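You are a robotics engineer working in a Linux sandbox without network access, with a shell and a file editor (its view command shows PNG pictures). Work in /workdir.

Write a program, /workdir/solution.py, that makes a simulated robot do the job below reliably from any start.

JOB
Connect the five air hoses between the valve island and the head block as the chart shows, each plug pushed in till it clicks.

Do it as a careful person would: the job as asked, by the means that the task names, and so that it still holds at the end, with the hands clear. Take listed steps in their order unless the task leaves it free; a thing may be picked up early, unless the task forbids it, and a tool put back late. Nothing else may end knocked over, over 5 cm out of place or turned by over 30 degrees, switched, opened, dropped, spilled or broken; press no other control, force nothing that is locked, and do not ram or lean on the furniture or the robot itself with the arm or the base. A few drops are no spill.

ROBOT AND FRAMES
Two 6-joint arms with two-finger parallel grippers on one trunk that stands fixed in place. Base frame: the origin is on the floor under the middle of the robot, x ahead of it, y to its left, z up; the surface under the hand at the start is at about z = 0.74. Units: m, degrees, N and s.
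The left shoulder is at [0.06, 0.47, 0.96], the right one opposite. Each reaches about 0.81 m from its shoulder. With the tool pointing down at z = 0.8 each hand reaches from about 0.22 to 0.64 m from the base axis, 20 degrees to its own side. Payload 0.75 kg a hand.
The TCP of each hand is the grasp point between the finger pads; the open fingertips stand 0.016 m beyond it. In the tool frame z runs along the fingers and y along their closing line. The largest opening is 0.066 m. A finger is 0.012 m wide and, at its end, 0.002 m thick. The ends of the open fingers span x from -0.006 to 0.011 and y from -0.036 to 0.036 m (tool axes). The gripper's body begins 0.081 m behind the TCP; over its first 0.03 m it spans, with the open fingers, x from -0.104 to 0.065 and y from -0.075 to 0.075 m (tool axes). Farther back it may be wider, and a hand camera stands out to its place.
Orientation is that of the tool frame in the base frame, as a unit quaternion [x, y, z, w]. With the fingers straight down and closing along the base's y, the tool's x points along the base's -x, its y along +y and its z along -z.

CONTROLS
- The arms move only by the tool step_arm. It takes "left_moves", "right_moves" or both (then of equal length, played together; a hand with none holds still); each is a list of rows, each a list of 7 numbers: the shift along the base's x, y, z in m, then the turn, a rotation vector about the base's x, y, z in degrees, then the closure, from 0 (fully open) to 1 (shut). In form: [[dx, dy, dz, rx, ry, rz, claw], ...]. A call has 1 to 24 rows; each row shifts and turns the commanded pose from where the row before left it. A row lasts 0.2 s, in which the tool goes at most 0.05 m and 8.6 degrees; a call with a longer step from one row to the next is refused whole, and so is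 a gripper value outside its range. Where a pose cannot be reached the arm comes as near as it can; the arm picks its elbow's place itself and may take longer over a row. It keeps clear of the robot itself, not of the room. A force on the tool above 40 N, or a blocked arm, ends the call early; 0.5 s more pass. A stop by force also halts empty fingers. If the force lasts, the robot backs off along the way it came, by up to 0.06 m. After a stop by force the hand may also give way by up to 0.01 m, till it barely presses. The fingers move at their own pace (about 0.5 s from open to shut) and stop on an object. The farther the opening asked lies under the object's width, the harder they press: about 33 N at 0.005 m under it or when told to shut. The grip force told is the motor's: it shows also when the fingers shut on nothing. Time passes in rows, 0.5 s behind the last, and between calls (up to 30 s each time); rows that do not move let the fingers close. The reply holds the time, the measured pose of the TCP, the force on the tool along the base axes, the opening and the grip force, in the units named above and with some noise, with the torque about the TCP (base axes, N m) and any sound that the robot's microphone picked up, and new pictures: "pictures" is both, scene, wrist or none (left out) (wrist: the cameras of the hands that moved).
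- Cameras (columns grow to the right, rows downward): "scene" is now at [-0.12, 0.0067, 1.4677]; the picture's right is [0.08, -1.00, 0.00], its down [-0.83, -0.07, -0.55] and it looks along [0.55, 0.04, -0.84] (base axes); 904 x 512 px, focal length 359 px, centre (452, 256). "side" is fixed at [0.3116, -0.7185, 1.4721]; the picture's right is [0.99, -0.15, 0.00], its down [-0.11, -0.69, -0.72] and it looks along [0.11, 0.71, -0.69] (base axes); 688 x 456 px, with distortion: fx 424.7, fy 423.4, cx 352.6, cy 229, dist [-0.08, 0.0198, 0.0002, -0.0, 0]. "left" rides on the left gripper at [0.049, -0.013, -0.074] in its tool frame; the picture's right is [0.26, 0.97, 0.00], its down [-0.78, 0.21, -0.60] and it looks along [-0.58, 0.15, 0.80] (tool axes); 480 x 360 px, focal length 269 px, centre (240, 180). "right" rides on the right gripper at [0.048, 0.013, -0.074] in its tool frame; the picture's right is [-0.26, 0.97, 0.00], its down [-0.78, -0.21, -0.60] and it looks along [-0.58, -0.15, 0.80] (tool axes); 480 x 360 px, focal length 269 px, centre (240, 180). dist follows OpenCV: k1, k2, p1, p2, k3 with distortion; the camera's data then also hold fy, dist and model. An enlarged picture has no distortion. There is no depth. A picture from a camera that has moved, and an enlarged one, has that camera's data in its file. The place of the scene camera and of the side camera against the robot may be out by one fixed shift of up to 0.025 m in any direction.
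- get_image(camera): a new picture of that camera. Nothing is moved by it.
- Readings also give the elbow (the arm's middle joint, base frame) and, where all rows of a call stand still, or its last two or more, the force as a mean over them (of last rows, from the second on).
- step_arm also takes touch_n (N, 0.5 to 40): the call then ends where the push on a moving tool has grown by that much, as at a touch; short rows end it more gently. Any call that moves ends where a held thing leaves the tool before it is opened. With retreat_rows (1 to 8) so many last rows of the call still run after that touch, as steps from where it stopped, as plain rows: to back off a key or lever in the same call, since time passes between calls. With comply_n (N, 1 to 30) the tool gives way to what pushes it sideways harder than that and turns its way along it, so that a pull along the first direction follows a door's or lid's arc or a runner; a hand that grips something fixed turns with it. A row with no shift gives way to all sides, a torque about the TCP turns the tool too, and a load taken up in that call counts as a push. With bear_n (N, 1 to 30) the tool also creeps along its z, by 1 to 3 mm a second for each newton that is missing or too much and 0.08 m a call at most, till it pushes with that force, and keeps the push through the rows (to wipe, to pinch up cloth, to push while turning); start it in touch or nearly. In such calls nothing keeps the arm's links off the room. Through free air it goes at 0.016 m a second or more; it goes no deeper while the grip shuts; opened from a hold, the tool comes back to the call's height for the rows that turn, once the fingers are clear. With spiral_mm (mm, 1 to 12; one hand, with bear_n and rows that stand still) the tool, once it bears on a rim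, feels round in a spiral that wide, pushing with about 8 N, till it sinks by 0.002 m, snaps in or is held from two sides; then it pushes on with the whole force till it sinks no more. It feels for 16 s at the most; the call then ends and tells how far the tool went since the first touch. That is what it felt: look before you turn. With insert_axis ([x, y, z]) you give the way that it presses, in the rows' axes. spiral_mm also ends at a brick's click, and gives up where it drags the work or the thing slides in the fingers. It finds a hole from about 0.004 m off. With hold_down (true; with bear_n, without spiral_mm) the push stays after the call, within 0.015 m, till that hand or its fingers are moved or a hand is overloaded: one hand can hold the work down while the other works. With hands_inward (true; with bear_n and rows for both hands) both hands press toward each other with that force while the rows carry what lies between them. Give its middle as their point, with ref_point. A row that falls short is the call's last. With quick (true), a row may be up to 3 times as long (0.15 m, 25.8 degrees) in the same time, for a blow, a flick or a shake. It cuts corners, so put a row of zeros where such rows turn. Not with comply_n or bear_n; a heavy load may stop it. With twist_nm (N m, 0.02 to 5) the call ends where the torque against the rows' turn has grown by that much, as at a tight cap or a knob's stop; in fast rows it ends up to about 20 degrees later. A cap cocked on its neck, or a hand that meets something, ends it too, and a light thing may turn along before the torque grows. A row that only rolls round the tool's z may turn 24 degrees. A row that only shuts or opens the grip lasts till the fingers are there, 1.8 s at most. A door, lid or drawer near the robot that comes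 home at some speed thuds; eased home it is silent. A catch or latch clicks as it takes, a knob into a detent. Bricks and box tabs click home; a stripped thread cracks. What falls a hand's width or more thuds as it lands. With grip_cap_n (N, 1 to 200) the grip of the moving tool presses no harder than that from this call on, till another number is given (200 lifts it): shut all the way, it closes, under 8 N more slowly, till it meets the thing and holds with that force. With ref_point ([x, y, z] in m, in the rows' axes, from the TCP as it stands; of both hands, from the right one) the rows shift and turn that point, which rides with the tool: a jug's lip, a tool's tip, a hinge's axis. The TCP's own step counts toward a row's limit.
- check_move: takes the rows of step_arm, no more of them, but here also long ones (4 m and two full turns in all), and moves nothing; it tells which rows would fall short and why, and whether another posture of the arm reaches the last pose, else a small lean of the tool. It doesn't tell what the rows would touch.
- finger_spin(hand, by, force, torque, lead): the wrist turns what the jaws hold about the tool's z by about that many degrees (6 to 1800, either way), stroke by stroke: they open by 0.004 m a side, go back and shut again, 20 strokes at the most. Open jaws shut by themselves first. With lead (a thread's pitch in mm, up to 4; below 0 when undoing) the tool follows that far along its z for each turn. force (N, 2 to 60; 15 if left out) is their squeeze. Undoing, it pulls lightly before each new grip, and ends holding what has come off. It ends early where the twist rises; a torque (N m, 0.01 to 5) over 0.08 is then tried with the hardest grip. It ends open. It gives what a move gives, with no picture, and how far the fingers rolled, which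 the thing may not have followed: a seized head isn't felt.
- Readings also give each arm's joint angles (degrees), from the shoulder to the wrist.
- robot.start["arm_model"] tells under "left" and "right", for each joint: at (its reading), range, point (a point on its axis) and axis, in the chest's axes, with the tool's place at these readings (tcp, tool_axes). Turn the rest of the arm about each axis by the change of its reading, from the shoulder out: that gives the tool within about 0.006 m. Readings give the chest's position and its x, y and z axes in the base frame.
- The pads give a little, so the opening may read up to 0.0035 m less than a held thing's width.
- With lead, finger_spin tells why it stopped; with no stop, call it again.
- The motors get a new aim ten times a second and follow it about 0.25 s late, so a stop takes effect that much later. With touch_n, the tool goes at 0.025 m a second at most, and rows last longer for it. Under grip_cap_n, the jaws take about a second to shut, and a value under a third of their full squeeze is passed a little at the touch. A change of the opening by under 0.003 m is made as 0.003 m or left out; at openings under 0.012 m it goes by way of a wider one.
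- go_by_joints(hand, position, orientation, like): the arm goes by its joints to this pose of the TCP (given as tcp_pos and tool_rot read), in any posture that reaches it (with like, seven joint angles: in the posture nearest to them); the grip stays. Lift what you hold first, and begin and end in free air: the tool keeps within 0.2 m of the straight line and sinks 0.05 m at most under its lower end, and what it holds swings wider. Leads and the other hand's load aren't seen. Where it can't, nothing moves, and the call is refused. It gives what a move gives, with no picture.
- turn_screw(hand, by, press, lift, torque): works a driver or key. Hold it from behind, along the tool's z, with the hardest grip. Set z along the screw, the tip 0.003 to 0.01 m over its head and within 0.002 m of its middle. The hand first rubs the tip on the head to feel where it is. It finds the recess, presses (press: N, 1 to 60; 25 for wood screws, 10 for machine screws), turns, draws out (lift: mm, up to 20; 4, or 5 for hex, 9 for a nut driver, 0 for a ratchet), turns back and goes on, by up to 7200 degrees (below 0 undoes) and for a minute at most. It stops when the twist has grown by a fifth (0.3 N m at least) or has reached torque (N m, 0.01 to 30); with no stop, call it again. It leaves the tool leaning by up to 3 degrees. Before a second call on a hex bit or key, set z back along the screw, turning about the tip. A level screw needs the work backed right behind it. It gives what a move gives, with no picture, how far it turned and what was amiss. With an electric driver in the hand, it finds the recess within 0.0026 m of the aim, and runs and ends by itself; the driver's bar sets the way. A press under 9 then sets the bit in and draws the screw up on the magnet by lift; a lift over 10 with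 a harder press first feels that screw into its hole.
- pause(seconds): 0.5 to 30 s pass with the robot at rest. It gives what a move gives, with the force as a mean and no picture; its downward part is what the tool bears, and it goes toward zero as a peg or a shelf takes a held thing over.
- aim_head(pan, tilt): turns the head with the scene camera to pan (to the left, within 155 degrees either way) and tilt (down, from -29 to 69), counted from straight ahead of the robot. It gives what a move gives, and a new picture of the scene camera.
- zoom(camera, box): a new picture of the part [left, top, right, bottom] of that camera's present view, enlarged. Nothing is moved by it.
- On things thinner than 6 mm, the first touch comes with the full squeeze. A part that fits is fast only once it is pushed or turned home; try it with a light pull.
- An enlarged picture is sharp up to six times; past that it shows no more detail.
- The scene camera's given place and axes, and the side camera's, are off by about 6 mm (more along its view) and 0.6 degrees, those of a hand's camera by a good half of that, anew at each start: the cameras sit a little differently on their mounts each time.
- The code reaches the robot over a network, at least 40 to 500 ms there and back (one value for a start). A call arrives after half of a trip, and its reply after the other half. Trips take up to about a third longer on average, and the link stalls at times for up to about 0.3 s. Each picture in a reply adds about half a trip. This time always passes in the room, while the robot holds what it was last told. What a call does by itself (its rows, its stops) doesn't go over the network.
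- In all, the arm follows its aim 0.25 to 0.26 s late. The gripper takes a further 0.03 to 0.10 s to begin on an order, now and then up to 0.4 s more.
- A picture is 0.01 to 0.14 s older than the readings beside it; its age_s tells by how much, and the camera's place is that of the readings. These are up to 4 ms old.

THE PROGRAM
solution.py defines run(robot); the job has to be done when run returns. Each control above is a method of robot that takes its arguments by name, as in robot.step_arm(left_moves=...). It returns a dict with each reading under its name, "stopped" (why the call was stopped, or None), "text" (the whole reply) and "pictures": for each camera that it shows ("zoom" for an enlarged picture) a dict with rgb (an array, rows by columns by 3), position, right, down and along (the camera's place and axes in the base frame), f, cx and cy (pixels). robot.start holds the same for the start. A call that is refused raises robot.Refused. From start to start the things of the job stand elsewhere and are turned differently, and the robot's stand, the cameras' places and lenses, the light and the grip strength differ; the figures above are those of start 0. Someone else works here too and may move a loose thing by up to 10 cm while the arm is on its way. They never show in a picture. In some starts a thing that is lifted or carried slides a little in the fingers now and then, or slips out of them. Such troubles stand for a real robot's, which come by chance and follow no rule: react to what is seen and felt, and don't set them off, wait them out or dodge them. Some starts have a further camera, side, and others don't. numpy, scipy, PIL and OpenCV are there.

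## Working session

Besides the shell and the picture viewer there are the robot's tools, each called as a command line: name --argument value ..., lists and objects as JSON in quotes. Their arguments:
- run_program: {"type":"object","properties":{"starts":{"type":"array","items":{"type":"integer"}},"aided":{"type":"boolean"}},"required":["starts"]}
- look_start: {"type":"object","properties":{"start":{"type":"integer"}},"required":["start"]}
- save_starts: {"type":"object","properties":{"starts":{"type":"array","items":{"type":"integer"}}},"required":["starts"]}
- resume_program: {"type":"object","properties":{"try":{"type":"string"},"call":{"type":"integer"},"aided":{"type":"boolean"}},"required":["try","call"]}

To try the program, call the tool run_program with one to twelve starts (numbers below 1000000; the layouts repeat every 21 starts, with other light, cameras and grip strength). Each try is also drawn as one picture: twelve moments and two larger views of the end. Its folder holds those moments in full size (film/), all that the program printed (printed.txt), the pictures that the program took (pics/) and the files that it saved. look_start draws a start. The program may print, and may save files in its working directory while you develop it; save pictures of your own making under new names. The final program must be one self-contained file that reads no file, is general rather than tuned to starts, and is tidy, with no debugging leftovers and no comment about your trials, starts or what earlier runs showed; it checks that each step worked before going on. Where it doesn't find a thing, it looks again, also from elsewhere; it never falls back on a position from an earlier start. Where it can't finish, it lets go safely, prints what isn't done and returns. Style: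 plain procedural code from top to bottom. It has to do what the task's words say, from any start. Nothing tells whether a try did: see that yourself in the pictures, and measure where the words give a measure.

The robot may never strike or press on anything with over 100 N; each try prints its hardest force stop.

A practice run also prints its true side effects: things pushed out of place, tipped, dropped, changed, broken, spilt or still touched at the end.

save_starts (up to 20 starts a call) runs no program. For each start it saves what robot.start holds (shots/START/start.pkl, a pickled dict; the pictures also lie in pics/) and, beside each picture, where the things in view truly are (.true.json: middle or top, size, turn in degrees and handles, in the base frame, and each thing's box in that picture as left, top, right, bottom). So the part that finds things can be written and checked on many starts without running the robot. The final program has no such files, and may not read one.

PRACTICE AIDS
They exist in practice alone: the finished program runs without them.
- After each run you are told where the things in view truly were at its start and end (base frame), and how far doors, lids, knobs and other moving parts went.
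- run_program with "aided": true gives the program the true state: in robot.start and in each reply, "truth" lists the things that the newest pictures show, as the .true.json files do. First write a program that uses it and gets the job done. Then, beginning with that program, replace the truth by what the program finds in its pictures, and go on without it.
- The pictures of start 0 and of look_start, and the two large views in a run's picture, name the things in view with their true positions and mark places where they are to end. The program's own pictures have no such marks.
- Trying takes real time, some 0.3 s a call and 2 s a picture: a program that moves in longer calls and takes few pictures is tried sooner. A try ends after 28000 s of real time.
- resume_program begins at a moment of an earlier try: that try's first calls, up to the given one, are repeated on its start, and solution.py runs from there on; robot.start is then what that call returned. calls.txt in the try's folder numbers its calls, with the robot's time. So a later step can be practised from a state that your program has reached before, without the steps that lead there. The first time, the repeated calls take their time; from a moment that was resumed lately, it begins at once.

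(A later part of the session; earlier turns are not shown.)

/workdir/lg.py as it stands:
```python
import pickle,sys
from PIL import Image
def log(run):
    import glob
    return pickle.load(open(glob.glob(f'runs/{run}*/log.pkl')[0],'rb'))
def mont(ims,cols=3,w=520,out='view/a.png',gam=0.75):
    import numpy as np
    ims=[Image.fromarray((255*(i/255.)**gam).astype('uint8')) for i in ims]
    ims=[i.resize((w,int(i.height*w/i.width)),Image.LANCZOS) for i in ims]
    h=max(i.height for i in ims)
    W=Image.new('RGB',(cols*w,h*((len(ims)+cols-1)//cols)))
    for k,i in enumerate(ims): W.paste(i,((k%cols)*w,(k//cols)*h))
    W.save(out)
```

run_program --starts '[21,22,23,24,25,26,27,28,29,30,31,32]' --aided true

```text
start 21: the program ran to its end; ended at 9 s after 7 calls; force stops 0; side effects: none; picture: runs/006_start21/film.png
truly, at the start (base frame, m): red hose middle [0.395, -0.145, 0.743]; red plug middle [0.379, 0.11, 0.747], turned -4.0 degrees; red plug middle [0.428, -0.4, 0.747], turned 9.0 degrees; blue hose middle [0.485, 0.017, 0.743]; blue plug middle [0.542, 0.267, 0.747], turned -13.0 degrees; blue plug middle [0.43, -0.234, 0.747], turned -18.0 degrees; yellow hose middle [0.243, 0.028, 0.743]; yellow plug middle [0.246, 0.285, 0.747], turned -1.0 degrees; yellow plug middle [0.239, -0.229, 0.747], turned -1.0 degrees; green hose middle [0.431, -0.064, 0.743]; green plug middle [0.384, 0.189, 0.747], turned 8.0 degrees; green plug middle [0.488, -0.314, 0.747], turned 13.0 degrees; black hose middle [0.334, 0.021, 0.743]; black plug middle [0.373, 0.275, 0.747], turned -16.0 degrees; black plug middle [0.298, -0.233, 0.747], turned -9.0 degrees
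truly, at the end (base frame, m): red hose middle [0.395, -0.145, 0.743]; red plug middle [0.379, 0.11, 0.747], turned -4.0 degrees; red plug middle [0.428, -0.4, 0.747], turned 9.0 degrees; blue hose middle [0.485, 0.017, 0.743]; blue plug middle [0.542, 0.267, 0.747], turned -13.0 degrees; blue plug middle [0.43, -0.234, 0.747], turned -18.0 degrees; yellow hose middle [0.243, 0.028, 0.743]; yellow plug middle [0.246, 0.285, 0.747], turned -1.0 degrees; yellow plug middle [0.239, -0.229, 0.747], turned -1.0 degrees; green hose middle [0.431, -0.064, 0.743]; green plug middle [0.384, 0.189, 0.747], turned 8.0 degrees; green plug middle [0.488, -0.314, 0.747], turned 13.0 degrees; black hose middle [0.334, 0.021, 0.743]; black plug middle [0.373, 0.275, 0.747], turned -16.0 degrees; black plug middle [0.298, -0.233, 0.747], turned -9.0 degrees; splitter cube middle [0.505, -0.39, 0.752], turned -90.0 degrees

start 22: the program crashed; ended at 0 s after 1 calls; force stops 0; side effects: none; picture: runs/006_start22/film.png
truly, at the start (base frame, m): red hose middle [0.35, -0.008, 0.743]; red plug middle [0.356, 0.249, 0.747], turned -2.0 degrees; red plug middle [0.339, -0.265, 0.747], turned -2.0 degrees; blue hose middle [0.458, 0.119, 0.743]; blue plug middle [0.428, 0.374, 0.747], turned 7.0 degrees; blue plug middle [0.492, -0.136, 0.747], turned 7.0 degrees; yellow hose middle [0.245, 0.133, 0.743]; yellow plug middle [0.269, 0.388, 0.747], turned -5.0 degrees; yellow plug middle [0.221, -0.123, 0.747], turned -5.0 degrees; green hose middle [0.389, 0.055, 0.743]; green plug middle [0.397, 0.312, 0.747], turned -2.0 degrees; green plug middle [0.38, -0.202, 0.747], turned -2.0 degrees; black hose middle [0.281, 0.042, 0.743]; black plug middle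 [0.293, 0.299, 0.747], turned -3.0 degrees; black plug middle [0.265, -0.215, 0.747], turned -3.0 degrees; splitter cube middle [0.505, -0.29, 0.752], turned -90.0 degrees
truly, at the end (base frame, m): red hose middle [0.35, -0.008, 0.743]; red plug middle [0.356, 0.249, 0.747], turned -2.0 degrees; red plug middle [0.339, -0.265, 0.747], turned -2.0 degrees; blue hose middle [0.458, 0.119, 0.743]; blue plug middle [0.428, 0.374, 0.747], turned 7.0 degrees; blue plug middle [0.492, -0.136, 0.747], turned 7.0 degrees; yellow hose middle [0.245, 0.133, 0.743]; yellow plug middle [0.269, 0.388, 0.747], turned -5.0 degrees; yellow plug middle [0.221, -0.123, 0.747], turned -5.0 degrees; green hose middle [0.389, 0.055, 0.743]; green plug middle [0.397, 0.312, 0.747], turned -2.0 degrees; green plug middle [0.38, -0.202, 0.747], turned -2.0 degrees; black hose middle [0.281, 0.042, 0.743]; black plug middle [0.293, 0.299, 0.747], turned -3.0 degrees; black plug middle [0.265, -0.215, 0.747], turned -3.0 degrees; splitter cube middle [0.505, -0.29, 0.752], turned -90.0 degrees
Traceback (most recent call last):
  File "solution.py", line 94, in run
    both(robot,A,[.33,.47,1.0],[.33,-.47,1.0],trot(0,0),.5)
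    ~~~~^^^^^^^^^^^^^^^^^^^^^^^^^^^^^^^^^^^^^^^^^^^^^^^^^^^
  File "solution.py", line 85, in both
    r=call(robot,'step_arm','both',pictures=pictures,**rows)
  File "solution.py", line 6, in call
    r=getattr(robot,name)(**kw)
Refused: row 1 steps farther than a row can; nothing moved

start 23: the program ran to its end; ended at 10 s after 7 calls; force stops 0; side effects: none; picture: runs/006_start23/film.png
truly, at the start (base frame, m): red hose middle [0.337, -0.028, 0.743]; red plug middle [0.334, 0.229, 0.747], turned 0.0 degrees; red plug middle [0.336, -0.285, 0.747], turned 0.0 degrees; blue hose middle [0.441, -0.094, 0.743]; blue plug middle [0.438, 0.163, 0.747], turned 1.0 degrees; blue plug middle [0.448, -0.351, 0.747], turned 1.0 degrees; yellow hose middle [0.284, -0.141, 0.743]; yellow plug middle [0.259, 0.112, 0.747], turned 0.0 degrees; yellow plug middle [0.31, -0.394, 0.747], turned 2.0 degrees; green hose middle [0.403, -0.02, 0.743]; green plug middle [0.392, 0.237, 0.747], turned 2.0 degrees; green plug middle [0.412, -0.277, 0.747], turned 2.0 degrees; black hose middle [0.299, 0.016, 0.744]; black plug middle [0.29, 0.27, 0.747], turned -2.0 degrees; black plug middle [0.262, -0.232, 0.747], turned -24.0 degrees; splitter cube middle [0.505, -0.39, 0.752], turned -90.0 degrees
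truly, at the end (base frame, m): red hose middle [0.337, -0.028, 0.743]; red plug middle [0.334, 0.229, 0.747], turned 0.0 degrees; red plug middle [0.336, -0.285, 0.747], turned 0.0 degrees; blue hose middle [0.441, -0.094, 0.743]; blue plug middle [0.438, 0.163, 0.747], turned 1.0 degrees; blue plug middle [0.448, -0.351, 0.747], turned 1.0 degrees; yellow hose middle [0.284, -0.141, 0.743]; yellow plug middle [0.259, 0.112, 0.747], turned 0.0 degrees; yellow plug middle [0.31, -0.394, 0.747], turned 2.0 degrees; green hose middle [0.403, -0.02, 0.743]; green plug middle [0.392, 0.237, 0.747], turned 2.0 degrees; green plug middle [0.412, -0.277, 0.747], turned 2.0 degrees; black hose middle [0.299, 0.016, 0.744]; black plug middle [0.29, 0.27, 0.747], turned -2.0 degrees; black plug middle [0.262, -0.232, 0.747], turned -24.0 degrees; splitter cube middle [0.505, -0.39, 0.752], turned -90.0 degrees

start 24: the program ran to its end; ended at 10 s after 7 calls; force stops 0; side effects: none; picture: runs/006_start24/film.png
truly, at the start (base frame, m): red hose middle [0.355, -0.103, 0.743]; red plug middle [0.328, 0.153, 0.747], turned 6.0 degrees; red plug middle [0.379, -0.359, 0.747], turned 6.0 degrees; blue hose middle [0.453, -0.028, 0.744]; blue plug middle [0.461, 0.228, 0.747], turned -2.0 degrees; blue plug middle [0.443, -0.285, 0.747], turned -1.0 degrees; yellow hose middle [0.224, -0.006, 0.743]; yellow plug middle [0.223, 0.251, 0.747], turned 0.0 degrees; yellow plug middle [0.224, -0.263, 0.747], turned 0.0 degrees; green hose middle [0.428, -0.014, 0.743]; green plug middle [0.376, 0.237, 0.747], turned 12.0 degrees; green plug middle [0.484, -0.265, 0.747], turned 12.0 degrees; black hose middle [0.284, 0.015, 0.743]; black plug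 middle [0.3, 0.271, 0.747], turned -4.0 degrees; black plug middle [0.264, -0.241, 0.747], turned -4.0 degrees; splitter cube middle [0.505, -0.39, 0.752], turned -90.0 degrees
truly, at the end (base frame, m): red hose middle [0.355, -0.103, 0.743]; red plug middle [0.328, 0.153, 0.747], turned 6.0 degrees; red plug middle [0.379, -0.359, 0.747], turned 6.0 degrees; blue hose middle [0.453, -0.028, 0.744]; blue plug middle [0.461, 0.228, 0.747], turned -2.0 degrees; blue plug middle [0.443, -0.285, 0.747], turned -1.0 degrees; yellow hose middle [0.224, -0.006, 0.743]; yellow plug middle [0.223, 0.251, 0.747], turned 0.0 degrees; yellow plug middle [0.224, -0.263, 0.747], turned 0.0 degrees; green hose middle [0.428, -0.014, 0.743]; green plug middle [0.376, 0.237, 0.747], turned 12.0 degrees; green plug middle [0.484, -0.265, 0.747], turned 12.0 degrees; black hose middle [0.284, 0.015, 0.743]; black plug middle [0.3, 0.271, 0.747], turned -4.0 degrees; black plug middle [0.264, -0.241, 0.747], turned -4.0 degrees; splitter cube middle [0.505, -0.39, 0.752], turned -90.0 degrees

start 25: the program ran to its end; ended at 10 s after 7 calls; force stops 0; side effects: none; picture: runs/006_start25/film.png
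truly, at the start (base frame, m): red hose middle [0.347, 0.033, 0.744]; red plug middle [0.371, 0.286, 0.747], turned -1.0 degrees; red plug middle [0.322, -0.219, 0.747], turned 6.0 degrees; blue hose middle [0.42, -0.079, 0.743]; blue plug middle [0.355, 0.165, 0.747], turned 22.0 degrees; blue plug middle [0.439, -0.335, 0.747], turned 1.0 degrees; yellow hose middle [0.234, -0.059, 0.743]; yellow plug middle [0.255, 0.197, 0.747], turned -5.0 degrees; yellow plug middle [0.213, -0.315, 0.747], turned -5.0 degrees; green hose middle [0.459, 0.022, 0.743]; green plug middle [0.421, 0.276, 0.747], turned 10.0 degrees; green plug middle [0.493, -0.232, 0.747], turned 8.0 degrees; black hose middle [0.346, -0.047, 0.743]; black plug middle [0.3, 0.206, 0.747], turned 8.0 degrees; black plug middle [0.389, -0.299, 0.747], turned 10.0 degrees; splitter cube middle [0.505, -0.39, 0.752], turned -90.0 degrees
truly, at the end (base frame, m): red hose middle [0.347, 0.033, 0.744]; red plug middle [0.371, 0.286, 0.747], turned -1.0 degrees; red plug middle [0.322, -0.219, 0.747], turned 6.0 degrees; blue hose middle [0.42, -0.079, 0.743]; blue plug middle [0.355, 0.165, 0.747], turned 22.0 degrees; blue plug middle [0.439, -0.335, 0.747], turned 1.0 degrees; yellow hose middle [0.234, -0.059, 0.743]; yellow plug middle [0.255, 0.197, 0.747], turned -5.0 degrees; yellow plug middle [0.213, -0.315, 0.747], turned -5.0 degrees; green hose middle [0.459, 0.022, 0.743]; green plug middle [0.421, 0.276, 0.747], turned 10.0 degrees; green plug middle [0.493, -0.232, 0.747], turned 8.0 degrees; black hose middle [0.346, -0.047, 0.743]; black plug middle [0.3, 0.206, 0.747], turned 8.0 degrees; black plug middle [0.389, -0.299, 0.747], turned 10.0 degrees; splitter cube middle [0.505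, -0.39, 0.752], turned -90.0 degrees

start 26: the program ran to its end; ended at 9 s after 7 calls; force stops 0; side effects: none; picture: runs/006_start26/film.png
truly, at the start (base frame, m): red hose middle [0.34, 0.01, 0.743]; red plug middle [0.335, 0.267, 0.747], turned 0.0 degrees; red plug middle [0.34, -0.247, 0.747], turned 1.0 degrees; blue hose middle [0.495, 0.017, 0.743]; blue plug middle [0.517, 0.273, 0.747], turned -5.0 degrees; blue plug middle [0.475, -0.24, 0.747], turned -5.0 degrees; yellow hose middle [0.309, -0.126, 0.743]; yellow plug middle [0.311, 0.131, 0.747], turned 0.0 degrees; yellow plug middle [0.307, -0.383, 0.747], turned 0.0 degrees; green hose middle [0.455, -0.108, 0.743]; green plug middle [0.495, 0.146, 0.747], turned -9.0 degrees; green plug middle [0.415, -0.362, 0.747], turned -9.0 degrees; black hose middle [0.255, -0.05, 0.743]; black plug middle [0.287, 0.205, 0.747], turned -8.0 degrees; black plug middle [0.22, -0.304, 0.747], turned -8.0 degrees; splitter cube middle [0.505, -0.39, 0.752], turned -90.0 degrees
truly, at the end (base frame, m): red hose middle [0.34, 0.01, 0.743]; red plug middle [0.335, 0.267, 0.747], turned 0.0 degrees; red plug middle [0.34, -0.247, 0.747], turned 1.0 degrees; blue hose middle [0.495, 0.017, 0.743]; blue plug middle [0.517, 0.273, 0.747], turned -5.0 degrees; blue plug middle [0.475, -0.24, 0.747], turned -5.0 degrees; yellow hose middle [0.309, -0.126, 0.743]; yellow plug middle [0.311, 0.131, 0.747], turned 0.0 degrees; yellow plug middle [0.307, -0.383, 0.747], turned 0.0 degrees; green hose middle [0.455, -0.108, 0.743]; green plug middle [0.495, 0.146, 0.747], turned -9.0 degrees; green plug middle [0.415, -0.362, 0.747], turned -9.0 degrees; black hose middle [0.255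, -0.05, 0.743]; black plug middle [0.287, 0.205, 0.747], turned -8.0 degrees; black plug middle [0.22, -0.304, 0.747], turned -8.0 degrees; splitter cube middle [0.505, -0.39, 0.752], turned -90.0 degrees

start 27: the program ran to its end; ended at 10 s after 7 calls; force stops 0; side effects: none; picture: runs/006_start27/film.png
truly, at the start (base frame, m): red hose middle [0.453, -0.148, 0.744]; red plug middle [0.512, 0.101, 0.747], turned -25.0 degrees; red plug middle [0.408, -0.401, 0.747], turned -9.0 degrees; blue hose middle [0.484, -0.041, 0.743]; blue plug middle [0.483, 0.216, 0.747], turned -1.0 degrees; blue plug middle [0.489, -0.298, 0.747], turned 1.0 degrees; yellow hose middle [0.264, -0.104, 0.743]; yellow plug middle [0.271, 0.153, 0.747], turned -2.0 degrees; yellow plug middle [0.257, -0.361, 0.747], turned -1.0 degrees; green hose middle [0.395, -0.036, 0.743]; green plug middle [0.408, 0.221, 0.747], turned -3.0 degrees; green plug middle [0.381, -0.293, 0.747], turned -3.0 degrees; black hose middle [0.296, 0.02, 0.743]; black plug middle [0.309, 0.276, 0.747], turned -4.0 degrees; black plug middle [0.307, -0.236, 0.747], turned 12.0 degrees
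truly, at the end (base frame, m): red hose middle [0.453, -0.148, 0.744]; red plug middle [0.512, 0.101, 0.747], turned -25.0 degrees; red plug middle [0.408, -0.401, 0.747], turned -9.0 degrees; blue hose middle [0.484, -0.041, 0.743]; blue plug middle [0.483, 0.216, 0.747], turned -1.0 degrees; blue plug middle [0.489, -0.298, 0.747], turned 1.0 degrees; yellow hose middle [0.264, -0.104, 0.743]; yellow plug middle [0.271, 0.153, 0.747], turned -2.0 degrees; yellow plug middle [0.257, -0.361, 0.747], turned -1.0 degrees; green hose middle [0.395, -0.036, 0.743]; green plug middle [0.408, 0.221, 0.747], turned -3.0 degrees; green plug middle [0.381, -0.293, 0.747], turned -3.0 degrees; black hose middle [0.296, 0.02, 0.743]; black plug middle [0.309, 0.276, 0.747], turned -4.0 degrees; black plug middle [0.307, -0.236, 0.747], turned 12.0 degrees; splitter cube middle [0.505, -0.39, 0.752], turned -90.0 degrees

start 28: the program ran to its end; ended at 11 s after 7 calls; force stops 0; side effects: none; picture: runs/006_start28/film.png
truly, at the start (base frame, m): red hose middle [0.349, -0.112, 0.746]; red plug middle [0.34, 0.142, 0.747], turned 175.0 degrees; red plug middle [0.408, -0.361, 0.747], turned 17.0 degrees; blue hose middle [0.456, -0.005, 0.744]; blue plug middle [0.435, 0.251, 0.747], turned 3.0 degrees; blue plug middle [0.488, -0.26, 0.747], turned 3.0 degrees; yellow hose middle [0.295, 0.034, 0.743]; yellow plug middle [0.325, 0.289, 0.747], turned -7.0 degrees; yellow plug middle [0.266, -0.221, 0.747], turned -7.0 degrees; green hose middle [0.458, -0.058, 0.743]; green plug middle [0.473, 0.196, 0.747], turned 0.0 degrees; green plug middle [0.434, -0.312, 0.747], turned -1.0 degrees; black hose middle [0.398, -0.129, 0.743];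 black plug middle [0.461, 0.119, 0.747], turned -24.0 degrees; black plug middle [0.341, -0.38, 0.747], turned -10.0 degrees; splitter cube middle [0.505, -0.39, 0.752], turned -90.0 degrees
truly, at the end (base frame, m): red hose middle [0.349, -0.112, 0.746]; red plug middle [0.34, 0.142, 0.747], turned 175.0 degrees; red plug middle [0.408, -0.361, 0.747], turned 17.0 degrees; blue hose middle [0.456, -0.005, 0.744]; blue plug middle [0.435, 0.251, 0.747], turned 3.0 degrees; blue plug middle [0.488, -0.26, 0.747], turned 3.0 degrees; yellow hose middle [0.295, 0.034, 0.743]; yellow plug middle [0.325, 0.289, 0.747], turned -7.0 degrees; yellow plug middle [0.266, -0.221, 0.747], turned -7.0 degrees; green hose middle [0.458, -0.058, 0.743]; green plug middle [0.473, 0.196, 0.747], turned 0.0 degrees; green plug middle [0.434, -0.312, 0.747], turned -1.0 degrees; black hose middle [0.398, -0.129, 0.743]; black plug middle [0.461, 0.119, 0.747], turned -24.0 degrees; black plug middle [0.341, -0.38, 0.747], turned -10.0 degrees; splitter cube middle [0.505, -0.39, 0.752], turned -90.0 degrees

start 29: the program ran to its end; ended at 10 s after 7 calls; force stops 0; side effects: none; picture: runs/006_start29/film.png
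truly, at the start (base frame, m): red hose middle [0.334, -0.103, 0.743]; red plug middle [0.317, 0.153, 0.747], turned 3.0 degrees; red plug middle [0.347, -0.36, 0.747], turned 3.0 degrees; blue hose middle [0.508, -0.011, 0.743]; blue plug middle [0.523, 0.245, 0.747], turned -3.0 degrees; blue plug middle [0.495, -0.268, 0.747], turned -3.0 degrees; yellow hose middle [0.241, -0.048, 0.743]; yellow plug middle [0.24, 0.209, 0.747], turned 0.0 degrees; yellow plug middle [0.241, -0.305, 0.747], turned 0.0 degrees; green hose middle [0.395, -0.047, 0.743]; green plug middle [0.391, 0.21, 0.747], turned 1.0 degrees; green plug middle [0.398, -0.304, 0.747], turned 1.0 degrees; black hose middle [0.286, -0.034, 0.743]; black plug middle [0.288, 0.223, 0.747], turned -1.0 degrees; black plug middle [0.28, -0.291, 0.747], turned -1.0 degrees
truly, at the end (base frame, m): red hose middle [0.334, -0.103, 0.743]; red plug middle [0.317, 0.153, 0.747], turned 3.0 degrees; red plug middle [0.347, -0.36, 0.747], turned 3.0 degrees; blue hose middle [0.508, -0.011, 0.743]; blue plug middle [0.523, 0.245, 0.747], turned -3.0 degrees; blue plug middle [0.495, -0.268, 0.747], turned -3.0 degrees; yellow hose middle [0.241, -0.048, 0.743]; yellow plug middle [0.24, 0.209, 0.747], turned 0.0 degrees; yellow plug middle [0.241, -0.305, 0.747], turned 0.0 degrees; green hose middle [0.395, -0.047, 0.743]; green plug middle [0.391, 0.21, 0.747], turned 1.0 degrees; green plug middle [0.398, -0.304, 0.747], turned 1.0 degrees; black hose middle [0.286, -0.034, 0.743]; black plug middle [0.288, 0.223, 0.747], turned -1.0 degrees; black plug middle [0.28, -0.291, 0.747], turned -1.0 degrees; splitter cube middle [0.505, -0.39, 0.752], turned -90.0 degrees

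start 30: the program ran to its end; ended at 13 s after 7 calls; force stops 0; side effects: none; picture: runs/006_start30/film.png
truly, at the start (base frame, m): red hose middle [0.342, -0.022, 0.743]; red plug middle [0.344, 0.235, 0.747], turned -1.0 degrees; red plug middle [0.335, -0.279, 0.747], turned -1.0 degrees; blue hose middle [0.479, -0.042, 0.743]; blue plug middle [0.498, 0.214, 0.747], turned -4.0 degrees; blue plug middle [0.463, -0.298, 0.747], turned -4.0 degrees; yellow hose middle [0.229, -0.1, 0.743]; yellow plug middle [0.218, 0.156, 0.747], turned 3.0 degrees; yellow plug middle [0.24, -0.357, 0.747], turned 3.0 degrees; green hose middle [0.408, 0.032, 0.743]; green plug middle [0.428, 0.288, 0.747], turned -5.0 degrees; green plug middle [0.387, -0.224, 0.747], turned -5.0 degrees; black hose middle [0.289, 0.034, 0.743]; black plug middle [0.304, 0.29, 0.747], turned -4.0 degrees; black plug middle [0.268, -0.222, 0.747], turned -4.0 degrees
truly, at the end (base frame, m): red hose middle [0.342, -0.022, 0.743]; red plug middle [0.344, 0.235, 0.747], turned -1.0 degrees; red plug middle [0.335, -0.279, 0.747], turned -1.0 degrees; blue hose middle [0.479, -0.042, 0.743]; blue plug middle [0.498, 0.214, 0.747], turned -4.0 degrees; blue plug middle [0.463, -0.298, 0.747], turned -4.0 degrees; yellow hose middle [0.229, -0.1, 0.743]; yellow plug middle [0.218, 0.156, 0.747], turned 3.0 degrees; yellow plug middle [0.24, -0.357, 0.747], turned 3.0 degrees; green hose middle [0.408, 0.032, 0.743]; green plug middle [0.428, 0.288, 0.747], turned -5.0 degrees; green plug middle [0.387, -0.224, 0.747], turned -5.0 degrees; black hose middle [0.289, 0.034, 0.743]; black plug middle [0.304, 0.29, 0.747], turned -4.0 degrees; black plug middle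 [0.268, -0.222, 0.747], turned -4.0 degrees; splitter cube middle [0.505, -0.39, 0.752], turned -90.0 degrees

start 31: the program ran to its end; ended at 9 s after 7 calls; force stops 0; side effects: none; picture: runs/006_start31/film.png
truly, at the start (base frame, m): red hose middle [0.381, -0.08, 0.746]; red plug middle [0.347, 0.173, 0.747], turned 178.0 degrees; red plug middle [0.438, -0.331, 0.747], turned 10.0 degrees; blue hose middle [0.489, 0.015, 0.743]; blue plug middle [0.482, 0.272, 0.747], turned 2.0 degrees; blue plug middle [0.498, -0.242, 0.747], turned 2.0 degrees; yellow hose middle [0.224, 0.064, 0.743]; yellow plug middle [0.228, 0.321, 0.747], turned -1.0 degrees; yellow plug middle [0.22, -0.192, 0.747], turned -1.0 degrees; green hose middle [0.415, -0.036, 0.743]; green plug middle [0.473, 0.21, 0.747], turned -8.0 degrees; green plug middle [0.356, -0.282, 0.747], turned -4.0 degrees; black hose middle [0.387, 0.03, 0.744]; black plug middle [0.426, 0.282, 0.747], turned 1.0 degrees; black plug middle [0.324, -0.219, 0.747], turned -10.0 degrees; splitter cube middle [0.505, -0.34, 0.752], turned -90.0 degrees
truly, at the end (base frame, m): red hose middle [0.381, -0.08, 0.746]; red plug middle [0.347, 0.173, 0.747], turned 178.0 degrees; red plug middle [0.438, -0.331, 0.747], turned 10.0 degrees; blue hose middle [0.489, 0.015, 0.743]; blue plug middle [0.482, 0.272, 0.747], turned 2.0 degrees; blue plug middle [0.498, -0.242, 0.747], turned 2.0 degrees; yellow hose middle [0.224, 0.064, 0.743]; yellow plug middle [0.228, 0.321, 0.747], turned -1.0 degrees; yellow plug middle [0.22, -0.192, 0.747], turned -1.0 degrees; green hose middle [0.415, -0.036, 0.743]; green plug middle [0.473, 0.21, 0.747], turned -8.0 degrees; green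 plug middle [0.356, -0.282, 0.747], turned -4.0 degrees; black hose middle [0.387, 0.03, 0.744]; black plug middle [0.426, 0.282, 0.747], turned 1.0 degrees; black plug middle [0.324, -0.219, 0.747], turned -10.0 degrees; splitter cube middle [0.505, -0.34, 0.752], turned -90.0 degrees

start 32: the program ran to its end; ended at 11 s after 7 calls; force stops 0; side effects: none; picture: runs/006_start32/film.png
truly, at the start (base frame, m): red hose middle [0.331, -0.104, 0.744]; red plug middle [0.361, 0.149, 0.747], turned -23.0 degrees; red plug middle [0.321, -0.361, 0.747], turned -2.0 degrees; blue hose middle [0.486, -0.055, 0.743]; blue plug middle [0.491, 0.202, 0.747], turned -1.0 degrees; blue plug middle [0.484, -0.312, 0.747], turned -1.0 degrees; yellow hose middle [0.249, -0.137, 0.743]; yellow plug middle [0.22, 0.118, 0.747], turned 6.0 degrees; yellow plug middle [0.278, -0.392, 0.747], turned 6.0 degrees; green hose middle [0.392, -0.104, 0.743]; green plug middle [0.406, 0.153, 0.747], turned -3.0 degrees; green plug middle [0.377, -0.361, 0.747], turned -3.0 degrees; black hose middle [0.343, 0.004, 0.743]; black plug middle [0.325, 0.26, 0.747], turned 1.0 degrees; black plug middle [0.357, -0.253, 0.747], turned 3.0 degrees; splitter cube middle [0.505, -0.39, 0.752], turned -90.0 degrees
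truly, at the end (base frame, m): red hose middle [0.331, -0.104, 0.744]; red plug middle [0.361, 0.149, 0.747], turned -23.0 degrees; red plug middle [0.321, -0.361, 0.747], turned -2.0 degrees; blue hose middle [0.486, -0.055, 0.743]; blue plug middle [0.491, 0.202, 0.747], turned -1.0 degrees; blue plug middle [0.484, -0.312, 0.747], turned -1.0 degrees; yellow hose middle [0.249, -0.137, 0.743]; yellow plug middle [0.22, 0.118, 0.747], turned 6.0 degrees; yellow plug middle [0.278, -0.392, 0.747], turned 6.0 degrees; green hose middle [0.392, -0.104, 0.743]; green plug middle [0.406, 0.153, 0.747], turned -3.0 degrees; green plug middle [0.377, -0.361, 0.747], turned -3.0 degrees; black hose middle [0.343, 0.004, 0.743]; black plug middle [0.325, 0.26, 0.747], turned 1.0 degrees; black plug middle [0.357, -0.253, 0.747], turned 3.0 degrees; splitter cube middle [0.505, -0.39, 0.752], turned -90.0 degrees
```

```bash
cd /workdir; ls runs
```

```text
002_start0
003_start0
004_start0
005_start0
006_start21
006_start22
006_start23
006_start24
006_start25
006_start26
006_start27
006_start28
006_start29
006_start30
006_start31
006_start32
```

```bash
cd /workdir; python3 -c "
from lg import *
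ims=[]
for s in (24,27,29,30):
    L=log(f'006_start{s}')
    ims+=[L[i]['pics']['zoom']['rgb'] for i in (3,4,5)]
    print([round(L[i]['pics']['zoom']['f']) for i in (3,4,5)],L[2]['pics']['scene']['f'])
mont(ims,3,640,gam=1)
"
```

```text
[786, 1248, 1348] 412.9
[786, 1248, 1348] 352.3
[786, 1249, 1348] 390.8
[786, 1248, 1348] 372.9
```

View /workdir/view/a.png

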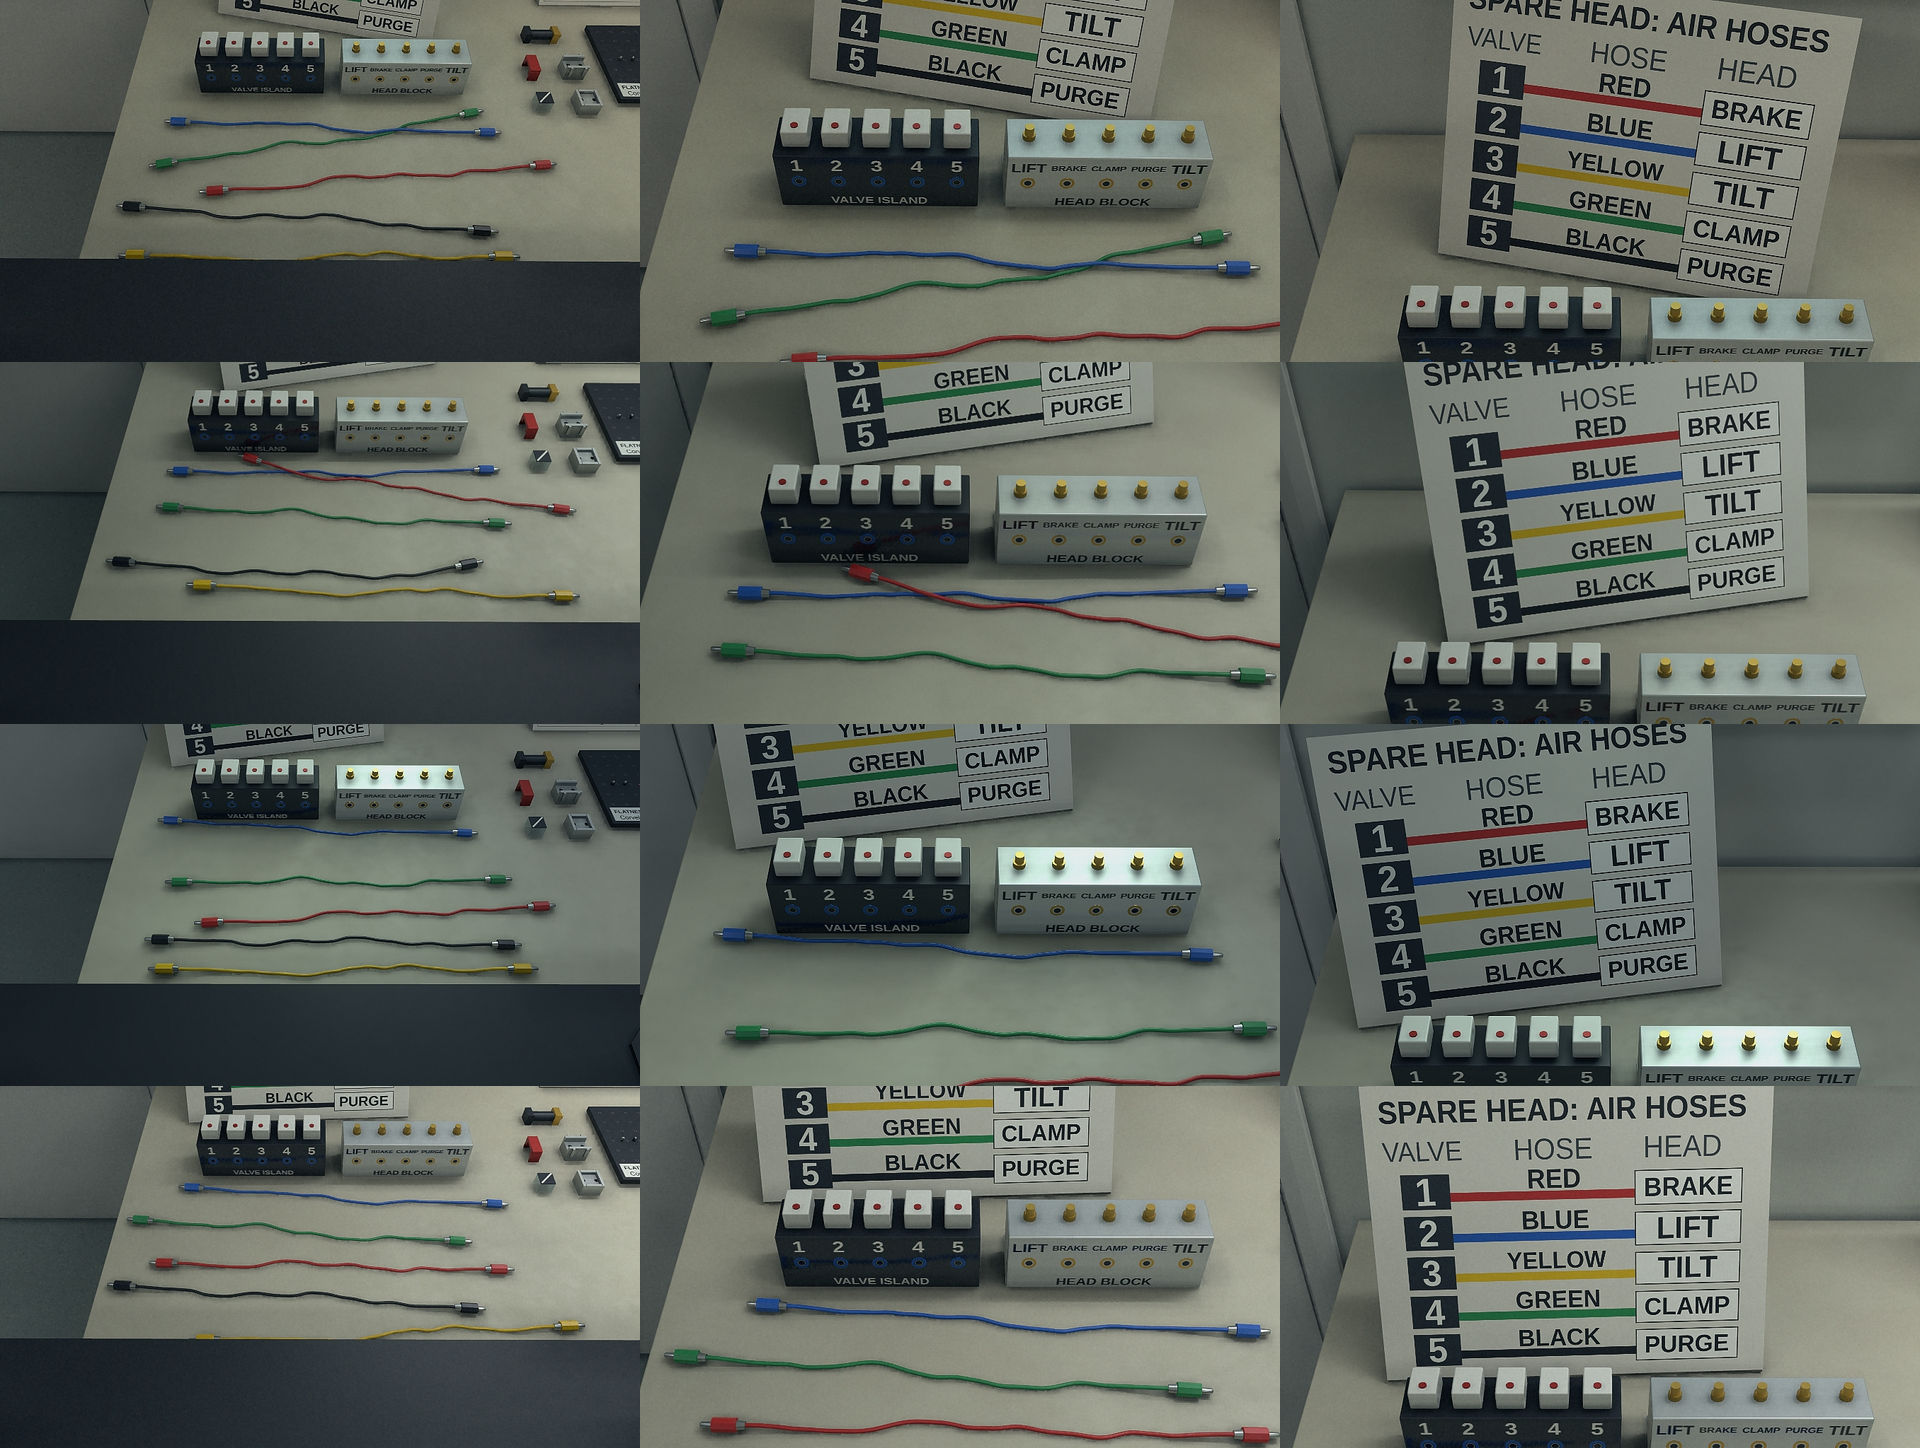

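```bash
cd /workdir && ls && cat base_exp.py && cat lg.py && cat dev.py && ls runs
```

```text
an1.py
an2.pkl
an2.py
an3.py
base_exp.py
base_q.py
dev.py
kin.py
lg.py
mont.py
pics
runs
shots
solution.py
start0
tools_truth.py
view
import numpy as np, pickle, cv2
from scipy.spatial.transform import Rotation as Rot
np.set_printoptions(precision=4,suppress=True,linewidth=200)
LOG=[]
def call(robot,name,tag='',**kw):
    r=getattr(robot,name)(**kw)
    d={k:v for k,v in r.items() if k!='pictures'}
    d['pics']=r.get('pictures',{}); d['tag']=tag; d['n']=len(LOG); d['call']=(name,kw)
    LOG.append(d)
    return r
def dump(): pickle.dump(LOG,open('log.pkl','wb'))
JOINTS=[0,1,3,4,5,6]
PLAY=np.radians([0.3,0.75,0.55,0.2,0.1,0.3])
def rv(M): return Rot.from_matrix(M).as_rotvec()
def rm(v): return Rot.from_rotvec(v).as_matrix()
def make_arm(start,side,cur=None):
    m=start['arm_model'][side]
    ax=np.array(m['axis'])[JOINTS]; o=np.array(start['chest position'])
    arm=dict(side=side,at=np.radians(np.array(m['at'])[JOINTS]),pt=np.array(m['point'])[JOINTS]+o,ax=ax/np.linalg.norm(ax,axis=1)[:,None],
      tcp=np.array(m['tcp'])+o,rot=Rot.from_matrix(np.array(m['tool_axes']).T).as_matrix(),slack=np.zeros(6),claw=0.)
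    read(arm,start); return arm
def fk(arm,q):
    M=np.eye(3);t=np.zeros(3);A=[];P=[]
    for j in range(6):
        a=M@arm['ax'][j];p=M@arm['pt'][j]+t;A.append(a);P.append(p)
        Q=rm(a*(q[j]-arm['at'][j]));M=Q@M;t=Q@(t-p)+p
    p=M@arm['tcp']+t;A=np.array(A)
    return p,M@arm['rot'],np.vstack([np.cross(A,p-np.array(P)).T,A.T])
def ik(arm,p,R,q):
    q=np.array(q,float)
    for i in range(40):
        p1,R1,J=fk(arm,q)
        d=np.linalg.solve(J.T@J+1e-7*np.eye(6),J.T@np.r_[p-p1,rv(R@R1.T)])
        q+=d/max(1,np.abs(d).max()/0.2)
        if np.abs(d).max()<1e-6:break
    return q
def read(arm,r):
    s=arm['side']
    arm['p']=np.array(r[s+'_tcp_pos']);arm['R']=Rot.from_quat(r[s+'_tool_rot']).as_matrix()
    arm['q']=ik(arm,arm['p'],arm['R'],np.radians(np.array(r[s+'_joint angles'])[JOINTS]))
    arm['F']=np.array(r[s+'_wrist_force']);arm['w']=r[s+'_gripper_width'];arm['r']=r
def trot(yaw,tilt): return (Rot.from_euler('z',yaw,degrees=True)*Rot.from_euler('y',180-tilt,degrees=True)).as_matrix()
def send(robot,arm,rows,tag='',pictures='none',**kw):
    rows=[[float(x) for x in r] for r in rows]
    while rows:
        r=call(robot,'step_arm',tag,**{arm['side']+'_moves':rows[:24]},pictures=pictures if len(rows)<=24 else 'none',**kw);rows=rows[24:]
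        read(arm,r)
        if r['stopped']: print('STOP',r['stopped']);break
    return r
def move(robot,arm,p,R,speed=0.035,still=1,tag='',**kw):
    q0=arm['q'];p0=arm['p'];R0=arm['R']
    tw=np.r_[p-p0,rv(R@R0.T)]
    n=int(max(1,np.ceil(np.linalg.norm(tw[:3])/speed),np.ceil(np.linalg.norm(tw[3:])/np.radians(7))))
    qs=[q0];s=arm['slack'].copy();pc,Rc,_=fk(arm,q0+s);rows=[];c0=q0+s
    for i in range(1,n+1):
        q=ik(arm,p0+tw[:3]*i/n,rm(tw[3:]*i/n)@R0,qs[-1]);dq=q-qs[-1];qs.append(q)
        k=np.clip(np.abs(dq)/np.radians(0.04),0,1); s=s+k*(np.sign(dq)*PLAY-s)
        p1,R1,_=fk(arm,q+s); d=np.r_[p1-pc,np.degrees(rv(R1@Rc.T))];pc,Rc=p1,R1
        m=int(np.ceil(max(np.linalg.norm(d[:3])/0.049,np.linalg.norm(d[3:])/8.4,1e-3)))
        rows+=[[*(d/m),arm['claw']]]*m
    rows+=[[0]*6+[arm['claw']]]*still
    r=send(robot,arm,rows,tag,**kw)
    got=arm['q']-q0
    left=np.clip(q+s-arm['q'],-PLAY,PLAY)
    arm['slack']=np.where(np.abs(got)>np.radians(0.12),np.where(n>1,s,np.sign(got)*PLAY),left)
    print(len(LOG)-1,tag,'n',n,'err',np.round((arm['p']-p)*1000,1),np.degrees(rv(arm['R']@R.T)).round(1),'dq',np.degrees(q-q0).round(2),'qerr',np.degrees(arm['q']-q).round(2),'F',arm['F'])
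    return r
def settle(robot,arm,p,R,tol=0.0007,tries=4,**kw):
    for i in range(tries):
        move(robot,arm,p,R,**kw)
        if np.linalg.norm(arm['p']-p)<tol:break
def ray(c,u,v):
    d=c['along']+c['right']*(u-c['cx'])/c['f']+c['down']*(v-c['cy'])/c['f']
    return d/np.linalg.norm(d)
def proj(c,p):
    q=np.asarray(p)-c['position'];z=q@c['along']
    return np.stack([c['cx']+c['f']*(q@c['right'])/z,c['cy']+c['f']*(q@c['down'])/z],-1)
def grip(robot,arm,claw,tag='',**kw):
    arm['claw']=claw
    return send(robot,arm,[[0]*6+[claw]]*3,tag,**kw)
import pickle,sys
from PIL import Image
def log(run):
    import glob
    return pickle.load(open(glob.glob(f'runs/{run}*/log.pkl')[0],'rb'))
def mont(ims,cols=3,w=520,out='view/a.png',gam=0.75):
    import numpy as np
    ims=[Image.fromarray((255*(i/255.)**gam).astype('uint8')) for i in ims]
    ims=[i.resize((w,int(i.height*w/i.width)),Image.LANCZOS) for i in ims]
    h=max(i.height for i in ims)
    W=Image.new('RGB',(cols*w,h*((len(ims)+cols-1)//cols)))
    for k,i in enumerate(ims): W.paste(i,((k%cols)*w,(k//cols)*h))
    W.save(out)
import json, numpy as np, cv2
from PIL import Image
np.set_printoptions(precision=4,suppress=True,linewidth=160)
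def load(p):
    p=p.replace('.png','')
    c=json.load(open(p+'.json'))
    for k in ('position','right','down','along'): c[k]=np.array(c[k])
    c['rgb']=np.array(Image.open(p+'.png').convert('RGB'))
    return c
def ray(c,u,v):
    d=c['along']+c['right']*(u-c['cx'])/c['f']+c['down']*(v-c['cy'])/c['f']
    return d/np.linalg.norm(d)
def onplane(c,u,v,n,d0):
    d=ray(c,u,v); n=np.array(n,float)
    return c['position']+d*(d0-n@c['position'])/(n@d)
def onz(c,u,v,z): return onplane(c,u,v,[0,0,1],z)
def proj(c,p):
    q=np.asarray(p)-c['position']
    z=q@c['along']
    return np.stack([c['cx']+c['f']*(q@c['right'])/z,c['cy']+c['f']*(q@c['down'])/z],-1)
def tri(obs):
    A=np.zeros((3,3));b=np.zeros(3)
    for c,u,v in obs:
        d=ray(c,u,v);M=np.eye(3)-np.outer(d,d);A+=M;b+=M@c['position']
    return np.linalg.solve(A,b)
002_start0
003_start0
004_start0
005_start0
006_start21
006_start22
006_start23
006_start24
006_start25
006_start26
006_start27
006_start28
006_start29
006_start30
006_start31
006_start32
```

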